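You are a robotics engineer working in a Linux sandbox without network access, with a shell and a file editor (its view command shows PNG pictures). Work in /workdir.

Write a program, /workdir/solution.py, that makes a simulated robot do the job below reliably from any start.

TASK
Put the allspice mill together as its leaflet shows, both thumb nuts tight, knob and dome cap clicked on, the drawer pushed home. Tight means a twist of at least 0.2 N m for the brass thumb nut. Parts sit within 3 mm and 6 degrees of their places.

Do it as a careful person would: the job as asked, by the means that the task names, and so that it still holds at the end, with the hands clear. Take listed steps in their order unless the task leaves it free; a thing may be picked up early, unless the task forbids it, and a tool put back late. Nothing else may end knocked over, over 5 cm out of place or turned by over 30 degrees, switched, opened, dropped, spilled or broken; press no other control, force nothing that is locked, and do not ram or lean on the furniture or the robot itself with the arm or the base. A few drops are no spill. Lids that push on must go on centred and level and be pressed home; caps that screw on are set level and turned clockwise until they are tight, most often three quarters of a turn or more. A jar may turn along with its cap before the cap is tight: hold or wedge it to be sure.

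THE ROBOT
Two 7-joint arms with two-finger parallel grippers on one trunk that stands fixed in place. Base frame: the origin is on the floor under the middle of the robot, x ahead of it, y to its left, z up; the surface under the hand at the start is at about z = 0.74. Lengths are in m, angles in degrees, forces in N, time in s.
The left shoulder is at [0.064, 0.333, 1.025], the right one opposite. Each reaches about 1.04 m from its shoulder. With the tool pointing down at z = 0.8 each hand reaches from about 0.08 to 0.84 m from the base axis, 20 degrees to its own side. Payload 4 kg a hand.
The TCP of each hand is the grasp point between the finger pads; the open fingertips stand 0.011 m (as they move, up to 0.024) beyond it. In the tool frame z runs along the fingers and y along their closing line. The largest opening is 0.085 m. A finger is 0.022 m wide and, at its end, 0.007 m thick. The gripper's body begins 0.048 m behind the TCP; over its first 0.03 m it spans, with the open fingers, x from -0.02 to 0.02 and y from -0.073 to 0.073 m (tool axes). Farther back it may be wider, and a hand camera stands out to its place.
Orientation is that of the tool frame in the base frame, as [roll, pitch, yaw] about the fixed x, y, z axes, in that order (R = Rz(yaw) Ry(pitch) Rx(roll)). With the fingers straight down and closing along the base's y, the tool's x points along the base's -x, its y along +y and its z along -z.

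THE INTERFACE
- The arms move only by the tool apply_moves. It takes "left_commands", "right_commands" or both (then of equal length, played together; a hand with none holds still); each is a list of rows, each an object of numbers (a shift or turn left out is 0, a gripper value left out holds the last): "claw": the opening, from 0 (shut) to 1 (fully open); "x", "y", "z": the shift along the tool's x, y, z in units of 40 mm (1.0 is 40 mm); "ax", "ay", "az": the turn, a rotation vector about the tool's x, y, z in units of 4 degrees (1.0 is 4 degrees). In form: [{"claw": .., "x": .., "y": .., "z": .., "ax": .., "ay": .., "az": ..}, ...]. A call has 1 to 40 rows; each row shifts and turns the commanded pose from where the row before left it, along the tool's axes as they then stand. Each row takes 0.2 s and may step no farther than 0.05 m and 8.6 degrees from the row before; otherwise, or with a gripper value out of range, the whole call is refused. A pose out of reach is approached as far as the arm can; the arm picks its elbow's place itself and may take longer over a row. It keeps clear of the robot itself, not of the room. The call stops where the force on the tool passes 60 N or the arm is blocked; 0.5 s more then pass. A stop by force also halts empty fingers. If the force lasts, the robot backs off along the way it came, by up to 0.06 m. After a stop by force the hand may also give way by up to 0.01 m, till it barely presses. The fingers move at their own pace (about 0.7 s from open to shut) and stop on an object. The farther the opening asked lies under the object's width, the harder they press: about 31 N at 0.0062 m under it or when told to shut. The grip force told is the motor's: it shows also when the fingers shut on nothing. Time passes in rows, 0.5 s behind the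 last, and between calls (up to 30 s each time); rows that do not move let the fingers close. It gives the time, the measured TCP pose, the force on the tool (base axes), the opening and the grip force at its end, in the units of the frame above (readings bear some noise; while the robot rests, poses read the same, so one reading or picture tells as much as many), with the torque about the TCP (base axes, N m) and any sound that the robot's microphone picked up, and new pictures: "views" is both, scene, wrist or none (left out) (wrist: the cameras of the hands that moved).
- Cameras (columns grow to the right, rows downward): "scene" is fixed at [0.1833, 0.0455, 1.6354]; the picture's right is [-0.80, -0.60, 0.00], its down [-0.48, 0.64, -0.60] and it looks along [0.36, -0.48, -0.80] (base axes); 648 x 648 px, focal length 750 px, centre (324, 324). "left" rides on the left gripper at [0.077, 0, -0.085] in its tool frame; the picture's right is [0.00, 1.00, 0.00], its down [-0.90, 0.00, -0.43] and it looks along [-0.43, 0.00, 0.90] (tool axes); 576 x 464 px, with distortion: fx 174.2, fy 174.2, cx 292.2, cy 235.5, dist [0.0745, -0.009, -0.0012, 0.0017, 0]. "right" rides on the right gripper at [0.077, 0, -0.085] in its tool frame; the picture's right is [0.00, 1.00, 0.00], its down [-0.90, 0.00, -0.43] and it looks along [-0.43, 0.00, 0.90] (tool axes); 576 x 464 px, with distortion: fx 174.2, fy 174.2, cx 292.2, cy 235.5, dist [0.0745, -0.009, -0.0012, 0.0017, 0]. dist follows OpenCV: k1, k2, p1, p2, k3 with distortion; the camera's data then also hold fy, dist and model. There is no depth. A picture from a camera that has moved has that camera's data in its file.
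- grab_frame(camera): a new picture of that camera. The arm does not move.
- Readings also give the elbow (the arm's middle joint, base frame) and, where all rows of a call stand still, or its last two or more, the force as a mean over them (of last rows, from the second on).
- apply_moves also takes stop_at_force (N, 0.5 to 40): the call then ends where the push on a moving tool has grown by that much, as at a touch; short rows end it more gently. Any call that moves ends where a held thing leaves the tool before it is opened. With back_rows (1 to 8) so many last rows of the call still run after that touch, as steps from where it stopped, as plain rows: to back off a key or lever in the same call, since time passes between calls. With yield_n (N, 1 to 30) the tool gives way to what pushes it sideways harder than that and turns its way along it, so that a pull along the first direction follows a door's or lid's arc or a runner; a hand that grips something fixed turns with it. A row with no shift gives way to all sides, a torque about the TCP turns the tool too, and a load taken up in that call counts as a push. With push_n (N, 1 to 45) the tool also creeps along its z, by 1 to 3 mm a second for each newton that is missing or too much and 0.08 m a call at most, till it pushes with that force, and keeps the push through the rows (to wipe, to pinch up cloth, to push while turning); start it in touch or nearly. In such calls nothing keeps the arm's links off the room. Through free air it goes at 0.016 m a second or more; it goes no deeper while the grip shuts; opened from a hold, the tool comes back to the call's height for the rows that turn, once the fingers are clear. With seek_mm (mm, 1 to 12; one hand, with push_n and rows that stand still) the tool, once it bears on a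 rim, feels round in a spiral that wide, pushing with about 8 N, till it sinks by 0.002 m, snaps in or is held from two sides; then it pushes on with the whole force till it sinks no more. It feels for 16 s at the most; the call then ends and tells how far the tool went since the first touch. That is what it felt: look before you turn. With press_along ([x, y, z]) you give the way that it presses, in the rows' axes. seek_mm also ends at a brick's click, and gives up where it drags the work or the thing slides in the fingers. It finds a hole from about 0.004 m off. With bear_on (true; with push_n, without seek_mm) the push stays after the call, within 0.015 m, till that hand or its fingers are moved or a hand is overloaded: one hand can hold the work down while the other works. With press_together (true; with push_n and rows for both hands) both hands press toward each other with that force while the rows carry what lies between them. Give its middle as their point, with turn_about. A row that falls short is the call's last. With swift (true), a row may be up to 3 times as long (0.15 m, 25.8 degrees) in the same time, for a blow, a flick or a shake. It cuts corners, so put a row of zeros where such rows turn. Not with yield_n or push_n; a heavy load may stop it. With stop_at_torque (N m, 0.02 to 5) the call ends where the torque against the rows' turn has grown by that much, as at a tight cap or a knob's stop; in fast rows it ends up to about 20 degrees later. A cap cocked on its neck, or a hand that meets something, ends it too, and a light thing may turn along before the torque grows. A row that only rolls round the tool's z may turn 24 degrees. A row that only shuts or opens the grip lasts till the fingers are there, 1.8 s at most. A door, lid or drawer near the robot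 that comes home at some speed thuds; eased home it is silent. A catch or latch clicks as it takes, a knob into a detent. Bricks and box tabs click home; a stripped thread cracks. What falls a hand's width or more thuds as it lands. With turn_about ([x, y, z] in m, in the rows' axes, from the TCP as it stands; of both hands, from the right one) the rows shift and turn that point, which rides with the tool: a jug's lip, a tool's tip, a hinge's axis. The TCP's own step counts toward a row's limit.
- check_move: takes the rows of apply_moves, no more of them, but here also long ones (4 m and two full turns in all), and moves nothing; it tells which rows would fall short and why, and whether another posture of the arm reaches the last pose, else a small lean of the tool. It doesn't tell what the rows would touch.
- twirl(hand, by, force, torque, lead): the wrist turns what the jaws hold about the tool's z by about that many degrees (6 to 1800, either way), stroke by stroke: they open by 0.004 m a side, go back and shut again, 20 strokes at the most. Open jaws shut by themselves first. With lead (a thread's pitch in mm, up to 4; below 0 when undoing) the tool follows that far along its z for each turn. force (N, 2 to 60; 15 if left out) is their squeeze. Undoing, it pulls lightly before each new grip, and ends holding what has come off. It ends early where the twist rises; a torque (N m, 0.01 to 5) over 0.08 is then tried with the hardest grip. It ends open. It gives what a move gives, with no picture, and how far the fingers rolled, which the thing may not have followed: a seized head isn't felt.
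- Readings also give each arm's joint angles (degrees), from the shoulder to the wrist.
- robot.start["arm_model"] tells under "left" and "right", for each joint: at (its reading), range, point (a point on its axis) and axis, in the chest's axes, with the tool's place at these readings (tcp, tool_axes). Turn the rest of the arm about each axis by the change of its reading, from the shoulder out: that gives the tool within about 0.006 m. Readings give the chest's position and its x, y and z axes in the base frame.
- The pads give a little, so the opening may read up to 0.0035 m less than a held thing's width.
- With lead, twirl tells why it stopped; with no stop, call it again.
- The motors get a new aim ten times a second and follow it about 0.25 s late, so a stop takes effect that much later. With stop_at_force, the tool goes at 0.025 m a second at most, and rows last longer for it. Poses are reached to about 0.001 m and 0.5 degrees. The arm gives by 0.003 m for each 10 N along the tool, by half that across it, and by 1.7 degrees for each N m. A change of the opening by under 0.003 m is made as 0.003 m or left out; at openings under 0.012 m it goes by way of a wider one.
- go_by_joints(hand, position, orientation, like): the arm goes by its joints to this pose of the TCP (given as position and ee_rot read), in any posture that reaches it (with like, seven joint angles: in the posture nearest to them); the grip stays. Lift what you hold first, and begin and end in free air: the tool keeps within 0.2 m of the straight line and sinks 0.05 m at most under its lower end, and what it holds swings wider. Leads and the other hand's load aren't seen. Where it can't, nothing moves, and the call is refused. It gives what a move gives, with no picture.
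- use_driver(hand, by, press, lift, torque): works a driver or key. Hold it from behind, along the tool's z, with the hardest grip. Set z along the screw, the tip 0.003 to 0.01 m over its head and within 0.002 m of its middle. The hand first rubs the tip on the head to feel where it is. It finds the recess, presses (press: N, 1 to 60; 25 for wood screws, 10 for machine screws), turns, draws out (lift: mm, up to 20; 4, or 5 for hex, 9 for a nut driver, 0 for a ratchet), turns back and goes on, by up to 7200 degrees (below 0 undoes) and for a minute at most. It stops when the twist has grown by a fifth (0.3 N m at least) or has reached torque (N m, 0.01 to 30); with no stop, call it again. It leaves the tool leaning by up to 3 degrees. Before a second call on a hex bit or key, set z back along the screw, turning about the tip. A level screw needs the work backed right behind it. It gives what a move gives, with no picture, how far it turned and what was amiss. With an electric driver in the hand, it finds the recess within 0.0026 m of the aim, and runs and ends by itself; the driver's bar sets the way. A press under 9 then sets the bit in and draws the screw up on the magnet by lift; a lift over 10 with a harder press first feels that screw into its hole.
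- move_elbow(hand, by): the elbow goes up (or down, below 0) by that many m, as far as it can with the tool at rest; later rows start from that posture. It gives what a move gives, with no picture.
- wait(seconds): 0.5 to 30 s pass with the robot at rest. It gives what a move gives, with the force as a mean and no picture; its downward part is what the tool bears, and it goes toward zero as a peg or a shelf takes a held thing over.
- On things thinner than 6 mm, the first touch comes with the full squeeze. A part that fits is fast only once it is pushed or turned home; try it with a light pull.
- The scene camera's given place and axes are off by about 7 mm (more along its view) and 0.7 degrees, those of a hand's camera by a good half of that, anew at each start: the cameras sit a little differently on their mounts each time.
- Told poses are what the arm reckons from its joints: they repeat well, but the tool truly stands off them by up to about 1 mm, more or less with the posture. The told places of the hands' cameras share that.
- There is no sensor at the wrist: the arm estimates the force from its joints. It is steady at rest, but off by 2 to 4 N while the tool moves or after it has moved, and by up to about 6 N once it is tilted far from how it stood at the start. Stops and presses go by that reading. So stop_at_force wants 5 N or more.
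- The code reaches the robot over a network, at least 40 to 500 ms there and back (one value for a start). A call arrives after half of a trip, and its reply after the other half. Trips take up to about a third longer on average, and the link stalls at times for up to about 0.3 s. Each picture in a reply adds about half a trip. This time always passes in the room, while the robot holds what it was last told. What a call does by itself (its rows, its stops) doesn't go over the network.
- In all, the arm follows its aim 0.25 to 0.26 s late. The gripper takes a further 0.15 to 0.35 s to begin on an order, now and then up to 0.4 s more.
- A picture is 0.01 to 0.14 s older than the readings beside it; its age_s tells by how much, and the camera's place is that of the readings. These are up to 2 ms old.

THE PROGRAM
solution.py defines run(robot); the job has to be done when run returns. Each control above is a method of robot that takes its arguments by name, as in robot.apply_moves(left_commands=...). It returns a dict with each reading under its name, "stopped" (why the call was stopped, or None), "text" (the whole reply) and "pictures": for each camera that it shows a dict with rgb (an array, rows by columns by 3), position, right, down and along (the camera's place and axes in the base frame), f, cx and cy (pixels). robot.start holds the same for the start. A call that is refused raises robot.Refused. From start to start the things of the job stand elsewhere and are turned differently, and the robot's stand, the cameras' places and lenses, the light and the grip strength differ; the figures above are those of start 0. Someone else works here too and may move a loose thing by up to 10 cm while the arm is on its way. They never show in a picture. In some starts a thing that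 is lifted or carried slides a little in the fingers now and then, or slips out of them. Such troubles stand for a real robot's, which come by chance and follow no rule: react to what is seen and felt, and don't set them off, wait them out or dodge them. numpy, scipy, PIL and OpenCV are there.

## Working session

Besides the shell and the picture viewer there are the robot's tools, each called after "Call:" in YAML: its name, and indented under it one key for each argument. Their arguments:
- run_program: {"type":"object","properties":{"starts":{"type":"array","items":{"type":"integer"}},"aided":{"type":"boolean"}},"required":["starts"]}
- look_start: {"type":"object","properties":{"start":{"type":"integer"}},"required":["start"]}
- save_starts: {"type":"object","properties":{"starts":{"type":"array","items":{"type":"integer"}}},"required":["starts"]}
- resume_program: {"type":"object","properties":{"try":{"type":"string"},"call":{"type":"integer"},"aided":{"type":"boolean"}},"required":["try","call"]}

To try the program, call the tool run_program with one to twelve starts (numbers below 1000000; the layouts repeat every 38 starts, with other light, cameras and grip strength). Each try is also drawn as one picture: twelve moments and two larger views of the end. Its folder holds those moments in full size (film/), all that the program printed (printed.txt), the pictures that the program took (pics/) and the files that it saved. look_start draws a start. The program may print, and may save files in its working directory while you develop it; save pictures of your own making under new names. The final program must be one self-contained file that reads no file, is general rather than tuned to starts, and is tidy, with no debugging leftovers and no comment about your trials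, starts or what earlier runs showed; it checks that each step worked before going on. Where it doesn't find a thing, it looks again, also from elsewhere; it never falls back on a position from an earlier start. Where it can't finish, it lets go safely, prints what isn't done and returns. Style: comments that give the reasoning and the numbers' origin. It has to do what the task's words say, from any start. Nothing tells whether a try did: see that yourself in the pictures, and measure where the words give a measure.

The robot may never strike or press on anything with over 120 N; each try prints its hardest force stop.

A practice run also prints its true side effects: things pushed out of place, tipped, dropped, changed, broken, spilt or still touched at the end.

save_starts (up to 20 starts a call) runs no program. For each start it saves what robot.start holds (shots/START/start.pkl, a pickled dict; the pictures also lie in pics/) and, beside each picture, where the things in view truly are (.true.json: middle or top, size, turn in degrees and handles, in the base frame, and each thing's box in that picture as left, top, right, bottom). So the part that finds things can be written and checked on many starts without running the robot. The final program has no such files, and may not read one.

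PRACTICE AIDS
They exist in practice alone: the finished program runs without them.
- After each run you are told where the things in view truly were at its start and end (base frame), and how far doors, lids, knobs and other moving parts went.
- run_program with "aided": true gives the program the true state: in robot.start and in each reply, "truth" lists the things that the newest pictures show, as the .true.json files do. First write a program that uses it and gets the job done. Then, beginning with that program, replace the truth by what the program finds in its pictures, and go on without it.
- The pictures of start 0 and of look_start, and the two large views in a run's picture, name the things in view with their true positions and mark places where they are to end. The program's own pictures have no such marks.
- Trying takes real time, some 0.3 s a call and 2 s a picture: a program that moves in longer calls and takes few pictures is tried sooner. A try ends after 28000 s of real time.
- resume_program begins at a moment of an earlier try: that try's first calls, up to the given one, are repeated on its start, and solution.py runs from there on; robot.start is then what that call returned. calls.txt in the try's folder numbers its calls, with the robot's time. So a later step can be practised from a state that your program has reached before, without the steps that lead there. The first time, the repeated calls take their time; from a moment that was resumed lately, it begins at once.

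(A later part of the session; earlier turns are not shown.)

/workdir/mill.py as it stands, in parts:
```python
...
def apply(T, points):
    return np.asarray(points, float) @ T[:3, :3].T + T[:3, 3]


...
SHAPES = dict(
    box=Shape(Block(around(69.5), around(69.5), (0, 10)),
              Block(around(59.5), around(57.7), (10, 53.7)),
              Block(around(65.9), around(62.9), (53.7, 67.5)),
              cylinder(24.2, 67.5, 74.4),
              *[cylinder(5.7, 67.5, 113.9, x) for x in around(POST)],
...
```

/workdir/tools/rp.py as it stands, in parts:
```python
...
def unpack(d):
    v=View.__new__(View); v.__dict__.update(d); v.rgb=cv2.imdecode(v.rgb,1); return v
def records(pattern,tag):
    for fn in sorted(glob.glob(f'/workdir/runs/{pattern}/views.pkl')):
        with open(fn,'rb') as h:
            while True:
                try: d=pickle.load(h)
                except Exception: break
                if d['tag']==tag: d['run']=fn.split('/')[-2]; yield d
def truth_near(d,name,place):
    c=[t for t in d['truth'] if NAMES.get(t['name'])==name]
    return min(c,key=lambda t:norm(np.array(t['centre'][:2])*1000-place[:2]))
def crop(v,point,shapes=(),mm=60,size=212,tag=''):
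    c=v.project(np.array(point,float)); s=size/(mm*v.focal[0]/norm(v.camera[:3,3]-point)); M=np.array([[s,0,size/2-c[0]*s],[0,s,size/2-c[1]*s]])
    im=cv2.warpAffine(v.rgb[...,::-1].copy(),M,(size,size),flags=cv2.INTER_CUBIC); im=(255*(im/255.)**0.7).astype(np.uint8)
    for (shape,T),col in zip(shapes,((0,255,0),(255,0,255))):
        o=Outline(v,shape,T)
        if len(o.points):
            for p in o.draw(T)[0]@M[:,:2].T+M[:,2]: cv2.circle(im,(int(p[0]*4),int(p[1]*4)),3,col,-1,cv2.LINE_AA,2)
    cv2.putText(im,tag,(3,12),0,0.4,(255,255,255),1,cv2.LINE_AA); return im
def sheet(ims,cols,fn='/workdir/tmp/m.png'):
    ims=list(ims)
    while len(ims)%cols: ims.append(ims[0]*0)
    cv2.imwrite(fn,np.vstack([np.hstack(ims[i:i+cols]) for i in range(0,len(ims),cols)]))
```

```bash
cd /workdir; f(){ echo "== $1"; awk -v a=$2 -v b=$3 '$1 ~ /^[0-9]+$/ && $1>=a && $1<=b' runs/029_start$1/log.txt | grep -av "^ *#" | cut -c1-200; }; f 24 90 160; f 23 345 470; f 20 375 500; f 21 110 330; f 27 230 300; f 33 170 345
```

```text
== 24
96 hold burr 1 kept [-0.   0.1  0.9] slid [-0.1  0.3  1.1] gain 0.05 w 40.0 yaw 218 tilt -0 TRUE [ 0.  -0.  -0.6] tilt 1 (thought 0)
96 box q 0.76 [-0.1  -0.12] -0.03
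98 DROP burr row 0 from (box frame) [-1.  1. 87.]
102 TROUBLE the burr slipped out of the fingers
102 STATE at call 33 placed 0
114   locate burr 3 [ 436. -237.] [740. 807.] merit 0.25 mid [ 436.1 -237.3  817.5] lean 0 axis 0 yaw 0 cpu 1.2
114 examine burr False rest 0 truth [ 436. -238.  818.] foot 808 yaw 38.0 tilt 0
158   locate burr 20 [ 424. -240.] [740. 807.] merit 0.00 mid [ 424.  -240.   749.7] lean 0 axis 0 yaw 0 cpu 1.4
158   locate burr 20 [750. -78.] [740.] merit 0.00 mid [750.  -78.  749.7] lean 0 axis 0 yaw 0 cpu 1.0
158   locate burr 20 [672.   6.] [740.] merit 0.00 mid [672.    6.  749.7] lean 0 axis 0 yaw 0 cpu 0.9
158   locate burr 20 [734.   0.] [740.] merit 0.00 mid [734.    0.  749.7] lean 0 axis 0 yaw 0 cpu 1.0
158   locate burr 20 [518.  30.] [740.] merit 0.00 mid [518.   30.  749.7] lean 0 axis 0 yaw 0 cpu 0.9
158   locate burr 20 [ 430. -237.] [740. 807.] merit 0.00 mid [ 430.2 -237.3  749.7] lean 0 axis 0 yaw 0 cpu 1.2
158   locate burr 20 [ 528. -145.] [740.] merit 0.00 mid [ 528.2 -145.3  749.7] lean 0 axis 0 yaw 0 cpu 1.1
158 TROUBLE the burr isn't to be found
158 searched burr False truth [ 436. -238.  818.] foot 808 yaw 38.0 tilt 0 in box frame [([-1.0, -0.0, 78.0], 0)]
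== 23
347 DROP bridge row 3 from (box frame) [  2. -30. 224.]
350 TROUBLE the bridge slipped out of the fingers
350 STATE at call 124 placed 3
361   locate bridge 3 [ 643. -361.] [740. 808. 854.] merit 0.33 mid [ 643.1 -360.4  858. ] lean 0 axis 172 yaw -94 cpu 5.8
361 examine bridge False rest 0 truth [ 643. -360.  858.] foot 854 yaw -94.0 tilt 0
410   locate bridge 20 [ 650. -168.] [740. 756.] merit 0.00 mid [ 650.  -168.   744.3] lean 0 axis 0 yaw 0 cpu 7.7
410   locate bridge 20 [ 150. -298.] [740.] merit 0.00 mid [ 150.  -298.   744.3] lean 0 axis 0 yaw 0 cpu 4.5
410   locate bridge 20 [ 666. -366.] [740. 808.] merit 0.15 mid [ 637.1 -367.6  844.6] lean 27 axis 79 yaw 97 cpu 4.7
410   locate bridge 20 [170.  16.] [740.] merit 0.00 mid [170.   16.  744.3] lean 0 axis 0 yaw 0 cpu 3.8
410   locate bridge 20 [654.  16.] [740.] merit 0.00 mid [654.   16.  744.3] lean 0 axis 0 yaw 0 cpu 4.3
410   locate bridge 20 [ 665. -375.] [740. 808.] merit 0.13 mid [ 637.7 -381.4  848.8] lean 27 axis 71 yaw -84 cpu 5.0
452   locate bridge 3 [ 637. -368.] [740. 808.] merit 0.23 mid [ 643.4 -356.1  837.6] lean 21 axis -97 yaw -94 cpu 2.6
452 examine bridge False rest 0 truth [ 643. -360.  858.] foot 854 yaw -94.0 tilt 0
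466   locate bridge 3 [ 638. -381.] [740. 808. 816.] merit 0.23 mid [ 644.5 -364.9  837.9] lean 22 axis 81 yaw 83 cpu 5.8
466 examine bridge False rest 0 truth [ 643. -360.  858.] foot 854 yaw -94.0 tilt 0
466 TROUBLE the bridge isn't to be found
466 searched bridge False truth [ 643. -360.  858.] foot 854 yaw -94.0 tilt 0 in box frame [([-1.0, 0.0, 118.0], 0)]
== 20
380 hold nut 1 kept [-0.4  0.1  0.6] slid [-1.3  1.4  0.6] gain 0.01 w 26.0 yaw 141 tilt -0 TRUE [-0.3  0.3  0.4] tilt 0 (thought 0)
380 box q 0.77 [0.01 0.36] -0.26
382 DROP nut row 0 from (box frame) [ 52.  -1. 136.]
391 sink nut False calls 5 off (box frame) [-0.9 -1.   7.3] F [-1.6  1.   0.4]
393 TROUBLE the nut slipped out of the fingers
393 STATE at call 142 placed 4
405   locate nut 3 [ 629. -443.] [740. 807. 862. 868.] merit 0.47 mid [ 629.2 -442.5  874.4] lean 0 axis 0 yaw 0 cpu 1.9
405 examine nut True rest 0 truth [ 630. -443.  875.] foot 868 yaw 55.0 tilt 0
405 searched nut True truth [ 630. -443.  875.] foot 868 yaw 55.0 tilt 0 in box frame [([308.0, 34.0, 7.0], 0), ([52.0, 1.0, 135.0], 0)]
413 spot nut True merit 0.56 moved [ 0.07 -0.33] 0.0 tool yaw 105 tilt -0 
420 hold nut 1 kept [-0.2  0.  -0. ] slid [-0.6  6.4  3.2] gain 0.50 w 25.5 yaw 111 tilt 0 TRUE [0.7 0.2 5.4] tilt 3 (thought 0) SLID
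422 TROUBLE the nut slipped out of the fingers
422 STATE at call 151 placed 4
433   locate nut 3 [ 629. -443.] [740. 807. 862. 868.] merit 0.36 mid [ 612.5 -430.2  820.4] lean 92 axis -120 yaw -120 cpu 2.0
433   locate nut 3 [ 612. -430.] [740. 807. 862. 868.] merit 0.35 mid [ 610.4 -433.8  820.4] lean 89 axis 60 yaw -120 cpu 1.9
433 examine nut True rest 1 truth [ 611. -434.  821.] foot 805 yaw 152.0 tilt 90
433 searched nut True truth [ 611. -434.  821.] foot 805 yaw 152.0 tilt 90 in box frame [([308.0, 34.0, 7.0], 0), ([42.0, -18.0, 81.0], 90)]
433 plan nut {} cost 59.0 pick [ 619. -419.  833.] [ 60. -50.] put [ 489. -498.  765.] [130.  35.] cpu 0.1
433 plan nut {'turning': False} cost 14.3 pick [ 606. -442.  831.] [-120.  -55.] put [ 549. -610.  763.] [151. -55.] cpu 0.3
459   locate nut 3 [ 610. -434.] [740. 807. 862.] merit 0.39 mid [ 610.1 -434.1  820.6] lean 90 axis 61 yaw -120 cpu 1.5
459 examine nut True rest 1 truth [ 610. -434.  821.] foot 804 yaw 151.0 tilt 90
459 TROUBLE the nut wasn't gripped
459 STATE at call 163 placed 4
459 plan nut {} cost 61.8 pick [ 618. -420.  833.] [ 61. -50.] put [ 489. -498.  765.] [130.  35.] cpu 0.1
459 plan nut {'turning': False} cost 17.0 pick [ 606. -442.  831.] [-119.  -55.] put [ 549. -611.  763.] [151. -55.] cpu 0.3
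483   locate nut 3 [ 610. -434.] [740. 807. 862.] merit 0.40 mid [ 610.1 -434.2  820.9] lean 90 axis 61 yaw -119 cpu 1.4
483 examine nut True rest 1 truth [ 610. -434.  821.] foot 804 yaw 151.0 tilt 90
483 TROUBLE the nut wasn't gripped
483 STATE at call 170 placed 4
483 plan nut {} cost 61.1 pick [ 618. -420.  833.] [ 61. -50.] put [ 489. -499.  765.] [130.  35.] cpu 0.1
483 plan nut {'turning': False} cost 19.8 pick [ 606. -442.  831.] [-119.  -55.] put [ 549. -611.  763.] [151. -55.] cpu 0.3
== 21
113 DROP spindle row 20 from (box frame) [  1.  -1. 113.]
115 TROUBLE the spindle slipped out of the fingers
115 STATE at call 41 placed 1
127   locate spindle 3 [ 502. -354.] [740. 808. 797.] merit 0.13 mid [ 478.7 -380.7  815. ] lean 100 axis -21 yaw -18 cpu 12.0
127   locate spindle 3 [ 479. -381.] [740. 808. 797.] merit 0.13 mid [ 498.  -387.   822.9] lean 109 axis -9 yaw -5 cpu 8.8
127 examine spindle False rest 0 truth [ 505. -335.  858.] foot 798 yaw -91.0 tilt 22
192   locate spindle 20 [ 734. -132.] [740. 756.] merit 0.12 mid [ 735.1 -131.4  810.6] lean 156 axis -77 yaw -74 cpu 11.1
192   locate spindle 20 [ 548. -306.] [740. 808.] merit 0.00 mid [ 548.  -306.   799.2] lean 0 axis 0 yaw 0 cpu 7.6
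192   locate spindle 20 [710. 112.] [740.] merit 0.00 mid [710.  112.  799.2] lean 0 axis 0 yaw 0 cpu 5.4
192   locate spindle 20 [510.  62.] [740.] merit 0.00 mid [510.   62.  799.2] lean 0 axis 0 yaw 0 cpu 5.8
192   locate spindle 20 [ 214. -104.] [740.] merit 0.00 mid [ 214.  -104.   799.2] lean 0 axis 0 yaw 0 cpu 5.7
192   locate spindle 20 [ 518. -334.] [740. 808.] merit 0.11 mid [ 510.4 -327.2  852.3] lean 43 axis -127 yaw 59 cpu 7.9
234   locate spindle 3 [ 735. -131.] [740. 756.] merit 0.35 mid [ 754.4 -126.1  764.3] lean 108 axis 82 yaw 103 cpu 10.6
234 examine spindle True rest 1 truth [ 505. -335.  858.] foot 798 yaw -91.0 tilt 22
234 searched spindle True truth [ 505. -335.  858.] foot 798 yaw -91.0 tilt 22 in box frame [([0.0, 20.0, 118.0], 22)]
234 plan spindle {} cost 451.6 pick [ 756. -111.  776.] [-98.  25.] put [ 493. -367.  867.] [-122.  -83.] cpu 0.0
234 plan spindle {'turning': False} cost 3.4 pick [ 755. -123.  776.] [-98. -20.] put [ 575. -130.  773.] [-158.  -20.] cpu 0.1
266   locate spindle 3 [ 754. -126.] [740. 756.] merit 0.31 mid [ 753.2 -141.8  758. ] lean 99 axis 84 yaw 75 cpu 12.5
266 examine spindle True rest 1 truth [ 505. -335.  858.] foot 798 yaw -91.0 tilt 22
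266 TROUBLE the spindle wasn't gripped
266 STATE at call 76 placed 1
266 plan spindle {} cost 225.9 pick [ 754. -133.  773.] [-96.  15.] put [ 493. -368.  863.] [-122.  -84.] cpu 0.0
266 plan spindle {'turning': False} cost 3.9 pick [ 754. -134.  773.] [84. 25.] put [ 565. -128.  767.] [-158.   25.] cpu 0.1
300   locate spindle 3 [ 753. -142.] [740. 756.] merit 0.31 mid [ 752.7 -142.7  756. ] lean 88 axis 83 yaw -63 cpu 12.8
300 examine spindle True rest 1 truth [ 505. -335.  858.] foot 798 yaw -91.0 tilt 22
300 TROUBLE the spindle wasn't gripped
300 STATE at call 85 placed 1
300 plan spindle {} cost 113.8 pick [ 754. -132.  772.] [-97.   5.] put [ 493. -367.  867.] [-122.  -83.] cpu 0.1
300 plan spindle {'turning': False} cost 4.8 pick [ 753. -139.  771.] [-97. -20.] put [ 574. -150.  769.] [-160.  -20.] cpu 0.1
== 27
235   locate spindle 3 [ 734. -245.] [740. 756.] merit 0.34 mid [ 754.1 -237.5  756.2] lean 99 axis 100 yaw 113 cpu 10.8
235   locate spindle 3 [ 754. -238.] [740. 756.] merit 0.34 mid [ 754.1 -237.5  756.3] lean 99 axis 100 yaw 112 cpu 10.2
235 examine spindle True rest 1 truth [ 717. -366.  821.] foot 786 yaw 57.0 tilt 113
235 searched spindle True truth [ 717. -366.  821.] foot 786 yaw 57.0 tilt 113 in box frame [([-45.0, 9.0, 81.0], 113)]
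235 plan spindle {} cost 5.5 pick [ 753. -229.  772.] [-80.  20.] put [ 684. -406.  863.] [173. -79.] cpu 0.1
235 plan spindle {'turning': False} cost 4.2 pick [ 753. -229.  770.] [-80.   0.] put [ 498. -396.  766.] [172.   0.] cpu 0.1
277   locate spindle 3 [ 754. -238.] [740. 756.] merit 0.31 mid [ 757.  -255.2  756.9] lean 103 axis 100 yaw 116 cpu 13.3
277 examine spindle True rest 1 truth [ 717. -366.  821.] foot 786 yaw 57.0 tilt 113
277 TROUBLE the spindle wasn't gripped
277 STATE at call 77 placed 1
277 plan spindle {} cost 10.3 pick [ 754. -241.  770.] [-80.  20.] put [ 685. -407.  867.] [173. -83.] cpu 0.1
277 plan spindle {'turning': False} cost 4.0 pick [ 755. -245.  770.] [100.  -5.] put [ 532. -386.  769.] [174.  -5.] cpu 0.1
== 33
174 DROP bridge row 22 from (box frame) [ 194. -248.   46.]
177 TROUBLE the bridge slipped out of the fingers
177 STATE at call 63 placed 3
222   locate bridge 20 [ 688. -112.] [740. 756.] merit 0.23 mid [ 658.6 -139.1  772.8] lean 28 axis 103 yaw -82 cpu 8.1
222   locate bridge 20 [ 186. -338.] [740.] merit 0.00 mid [ 186.  -338.   743.8] lean 0 axis 0 yaw 0 cpu 4.6
222   locate bridge 20 [210. -90.] [740.] merit 0.00 mid [210.  -90.  743.8] lean 0 axis 0 yaw 0 cpu 4.4
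222   locate bridge 20 [ 454. -422.] [740. 807.] merit 0.00 mid [ 454.  -422.   743.8] lean 0 axis 0 yaw 0 cpu 3.9
222   locate bridge 20 [208. 112.] [740.] merit 0.00 mid [208.  112.  743.8] lean 0 axis 0 yaw 0 cpu 3.3
222   locate bridge 20 [ 459. -425.] [740. 807.] merit 0.00 mid [ 459.3 -425.3  743.8] lean 0 axis 0 yaw 0 cpu 0.2
263   locate bridge 3 [ 659. -139.] [740. 756.] merit 0.77 mid [ 653.7 -144.3  744.3] lean 1 axis -176 yaw -88 cpu 5.6
263 examine bridge True rest 0 truth [ 654. -144.  744.] foot 740 yaw -88.0 tilt 0
263 searched bridge True truth [ 654. -144.  744.] foot 740 yaw -88.0 tilt 0 in box frame [([223.0, -276.0, 4.0], 0)]
271 spot bridge True merit 0.74 moved [-0.29 -0.21] 0.0 tool yaw 273 tilt -0 
278 TROUBLE the bridge wasn't gripped
278 STATE at call 91 placed 3
284 spot bridge True merit 0.77 moved [ 0.29 -0.29] -0.1 tool yaw 93 tilt -0 
293 TROUBLE the bridge wasn't gripped
293 STATE at call 97 placed 3
295 spot ring True merit 0.83 moved [ 0.02 -0.06] 0.0 tool yaw 90 tilt 0 
304 hold ring 1 kept [ 0.1  0.  -0.1] slid [-0.1  0.3 -0.8] gain -0.00 w 34.1 yaw 90 tilt 0 TRUE [ 0.1  0.2 -0.2] tilt 0 (thought 0)
307 DROP ring row 0 from (box frame) [ 135. -168.   12.]
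310 TROUBLE the ring slipped out of the fingers
310 STATE at call 106 placed 3
316 spot bridge True merit 0.77 moved [-0.2   0.27] 0.0 tool yaw 272 tilt -0 
325 TROUBLE the bridge wasn't gripped
325 STATE at call 112 placed 3
331 spot bridge True merit 0.76 moved [0.12 0.02] -0.0 tool yaw 93 tilt 0 
340 TROUBLE the bridge wasn't gripped
```

```bash
cd /workdir; export OMP_NUM_THREADS=1 OPENBLAS_NUM_THREADS=1; cat > tmp/n7.py <<'E'
exec(open('tools/rp.py').read())
ims=[]
for s,t,mm in ((21,127,190),(21,234,190),(27,0,220),(25,683,110),(37,1300,110),(33,263,260),(20,459,130),(28,1142,110)):
    R=[d for d in records(f'029_start{s}','examine')]; print(s,[(round(d['clock']),d['name'],round(d['found'][0],2)) for d in R][:14])
    d=min(R,key=lambda d:abs(d['clock']-t)); T=d['found'][1]; c=apply(T,SHAPES[d['name']].middle)
    if (s,t) in((21,127),(27,0),(37,1300)): c=np.array(truth_near(d,d['name'],c)['centre'])*1000
    ims+=[crop(unpack(v),c,[(SHAPES[d['name']],T)] if k==0 else [],mm=mm,size=260,tag=f"{s} {d['clock']:.0f} {d['found'][0]:.2f}") for k,v in enumerate(d['view'])]
sheet(ims,6)
E
python3 tmp/n7.py
```

```text
21 [(127, 'spindle', 0.13), (234, 'spindle', np.float64(0.35)), (266, 'spindle', np.float64(0.31)), (300, 'spindle', np.float64(0.31)), (334, 'spindle', np.float64(0.31)), (368, 'spindle', np.float64(0.3)), (402, 'spindle', np.float64(0.31)), (488, 'spindle', np.float64(0.31)), (522, 'spindle', np.float64(0.3)), (557, 'spindle', np.float64(0.33)), (596, 'spindle', np.float64(0.3))]
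21 [(127, 'spindle', 0.13), (234, 'spindle', np.float64(0.35)), (266, 'spindle', np.float64(0.31)), (300, 'spindle', np.float64(0.31)), (334, 'spindle', np.float64(0.31)), (368, 'spindle', np.float64(0.3)), (402, 'spindle', np.float64(0.31)), (488, 'spindle', np.float64(0.31)), (522, 'spindle', np.float64(0.3)), (557, 'spindle', np.float64(0.33)), (596, 'spindle', np.float64(0.3))]
27 [(125, 'spindle', 0.2), (235, 'spindle', np.float64(0.34)), (277, 'spindle', np.float64(0.31)), (310, 'spindle', np.float64(0.3)), (341, 'spindle', np.float64(0.31)), (378, 'spindle', np.float64(0.33)), (411, 'spindle', np.float64(0.31)), (498, 'spindle', np.float64(0.31)), (548, 'spindle', np.float64(0.33)), (578, 'spindle', np.float64(0.33)), (617, 'spindle', np.float64(0.31))]
25 [(210, 'burr', 0.12), (292, 'burr', np.float64(0.17)), (305, 'burr', np.float64(0.17)), (320, 'burr', np.float64(0.21)), (471, 'burr', np.float64(0.17)), (484, 'burr', np.float64(0.18)), (498, 'burr', np.float64(0.26)), (655, 'burr', np.float64(0.17)), (668, 'burr', np.float64(0.19)), (683, 'burr', np.float64(0.29)), (706, 'burr', np.float64(0.29)), (730, 'burr', np.float64(0.32)), (751, 'burr', np.float64(0.31)), (856, 'burr', np.float64(0.24))]
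37 [(183, 'burr', 0.0), (269, 'burr', np.float64(0.68)), (416, 'hopper', np.float64(0.74)), (510, 'hopper', np.float64(0.76)), (612, 'nut', 0.18), (704, 'nut', np.float64(0.82)), (1168, 'bush', np.float64(0.18)), (1183, 'bush', np.float64(0.17)), (1197, 'bush', np.float64(0.16)), (1347, 'bush', np.float64(0.16)), (1363, 'bush', np.float64(0.15)), (1377, 'bush', np.float64(0.16)), (1524, 'bush', np.float64(0.18)), (1538, 'bush', np.float64(0.21))]
33 [(263, 'bridge', np.float64(0.77)), (407, 'ring', np.float64(0.47))]
20 [(201, 'hopper', np.float64(0.77)), (328, 'bridge', np.float64(0.75)), (405, 'nut', 0.47), (433, 'nut', 0.35), (459, 'nut', 0.39), (483, 'nut', 0.4), (507, 'nut', 0.38), (527, 'nut', 0.38), (597, 'nut', 0.4), (614, 'nut', 0.43), (635, 'nut', 0.4), (658, 'nut', 0.41)]
28 [(150, 'spindle', 0.18), (259, 'spindle', np.float64(0.46)), (441, 'bridge', np.float64(0.73)), (574, 'nut', np.float64(0.82)), (771, 'nut', 0.0), (852, 'nut', np.float64(0.81)), (1142, 'bush', np.float64(0.52)), (1168, 'bush', np.float64(0.54)), (1193, 'bush', np.float64(0.54)), (1222, 'bush', np.float64(0.55)), (1243, 'bush', np.float64(0.55)), (1272, 'bush', np.float64(0.53)), (1355, 'bush', np.float64(0.53)), (1396, 'bush', np.float64(0.6))]
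```

View /workdir/tmp/m.png

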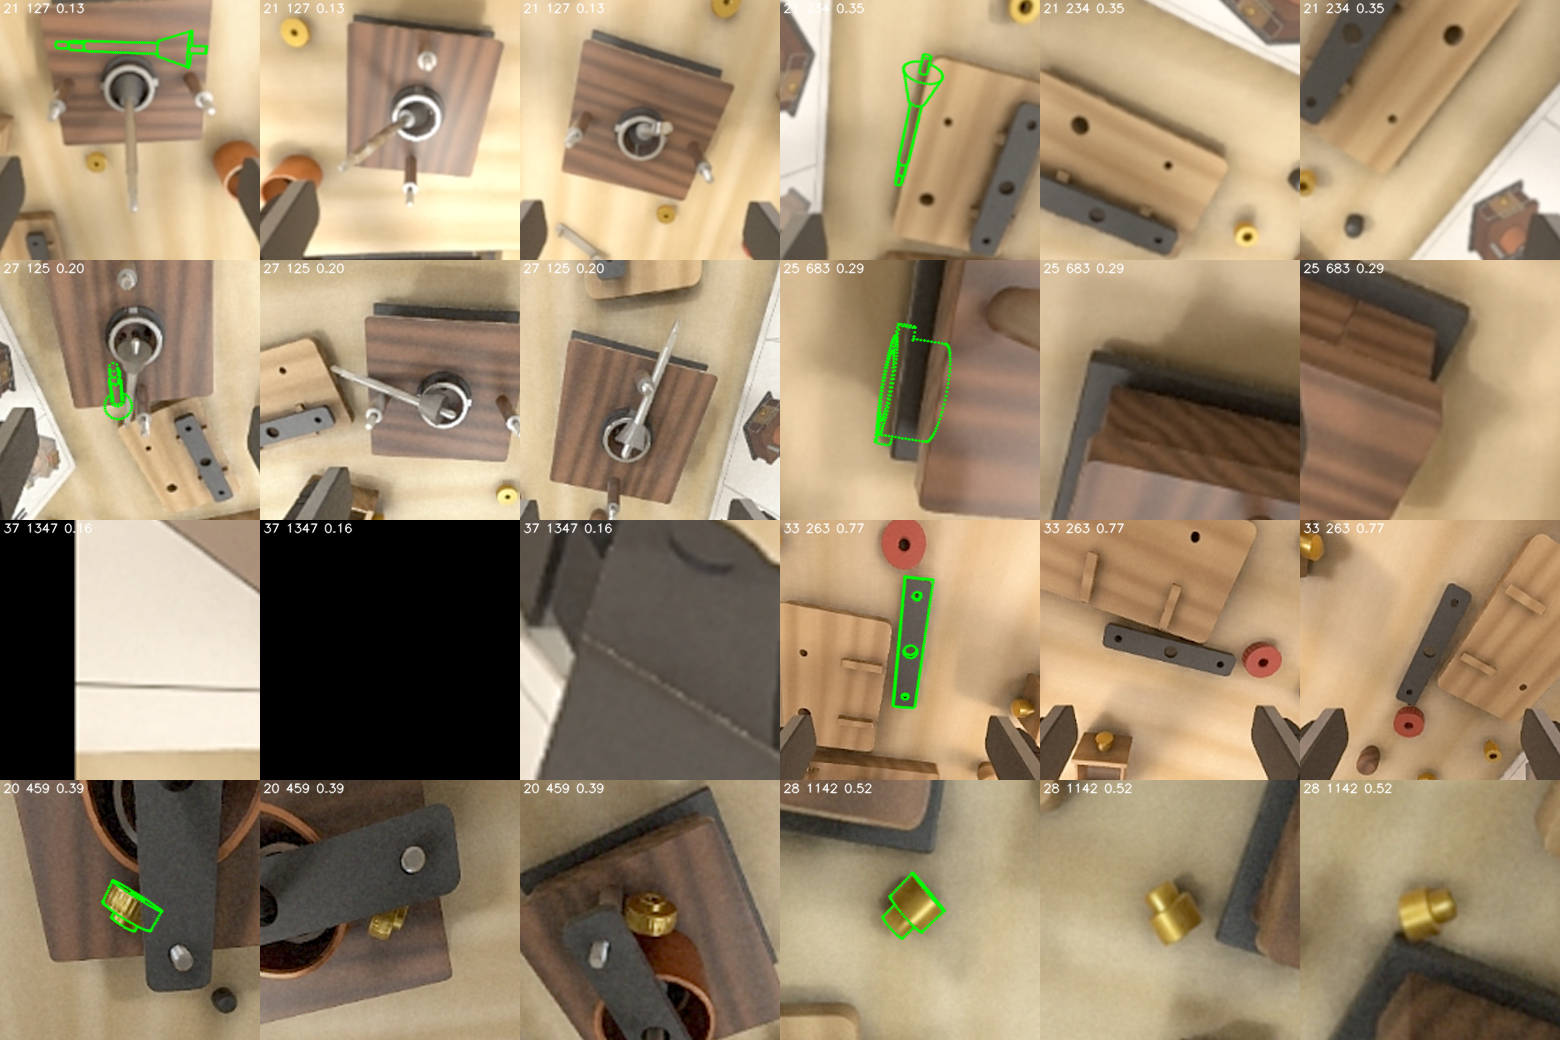

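```bash
cd /workdir && wc -l src/*.py && ls
```

```text
   181 src/a_geometry.py
    44 src/b_parts.py
   160 src/c_camera.py
   137 src/d_fit.py
   107 src/e_search.py
   192 src/f_hand.py
   233 src/g_recognise.py
   117 src/h_grips.py
   261 src/i_bench.py
   230 src/j_handling.py
   472 src/k_job.py
    15 src/z_run.py
  2149 total
log.txt
mill.py
pics
runs
shots
solution.py
src
start0
tmp
tools
```

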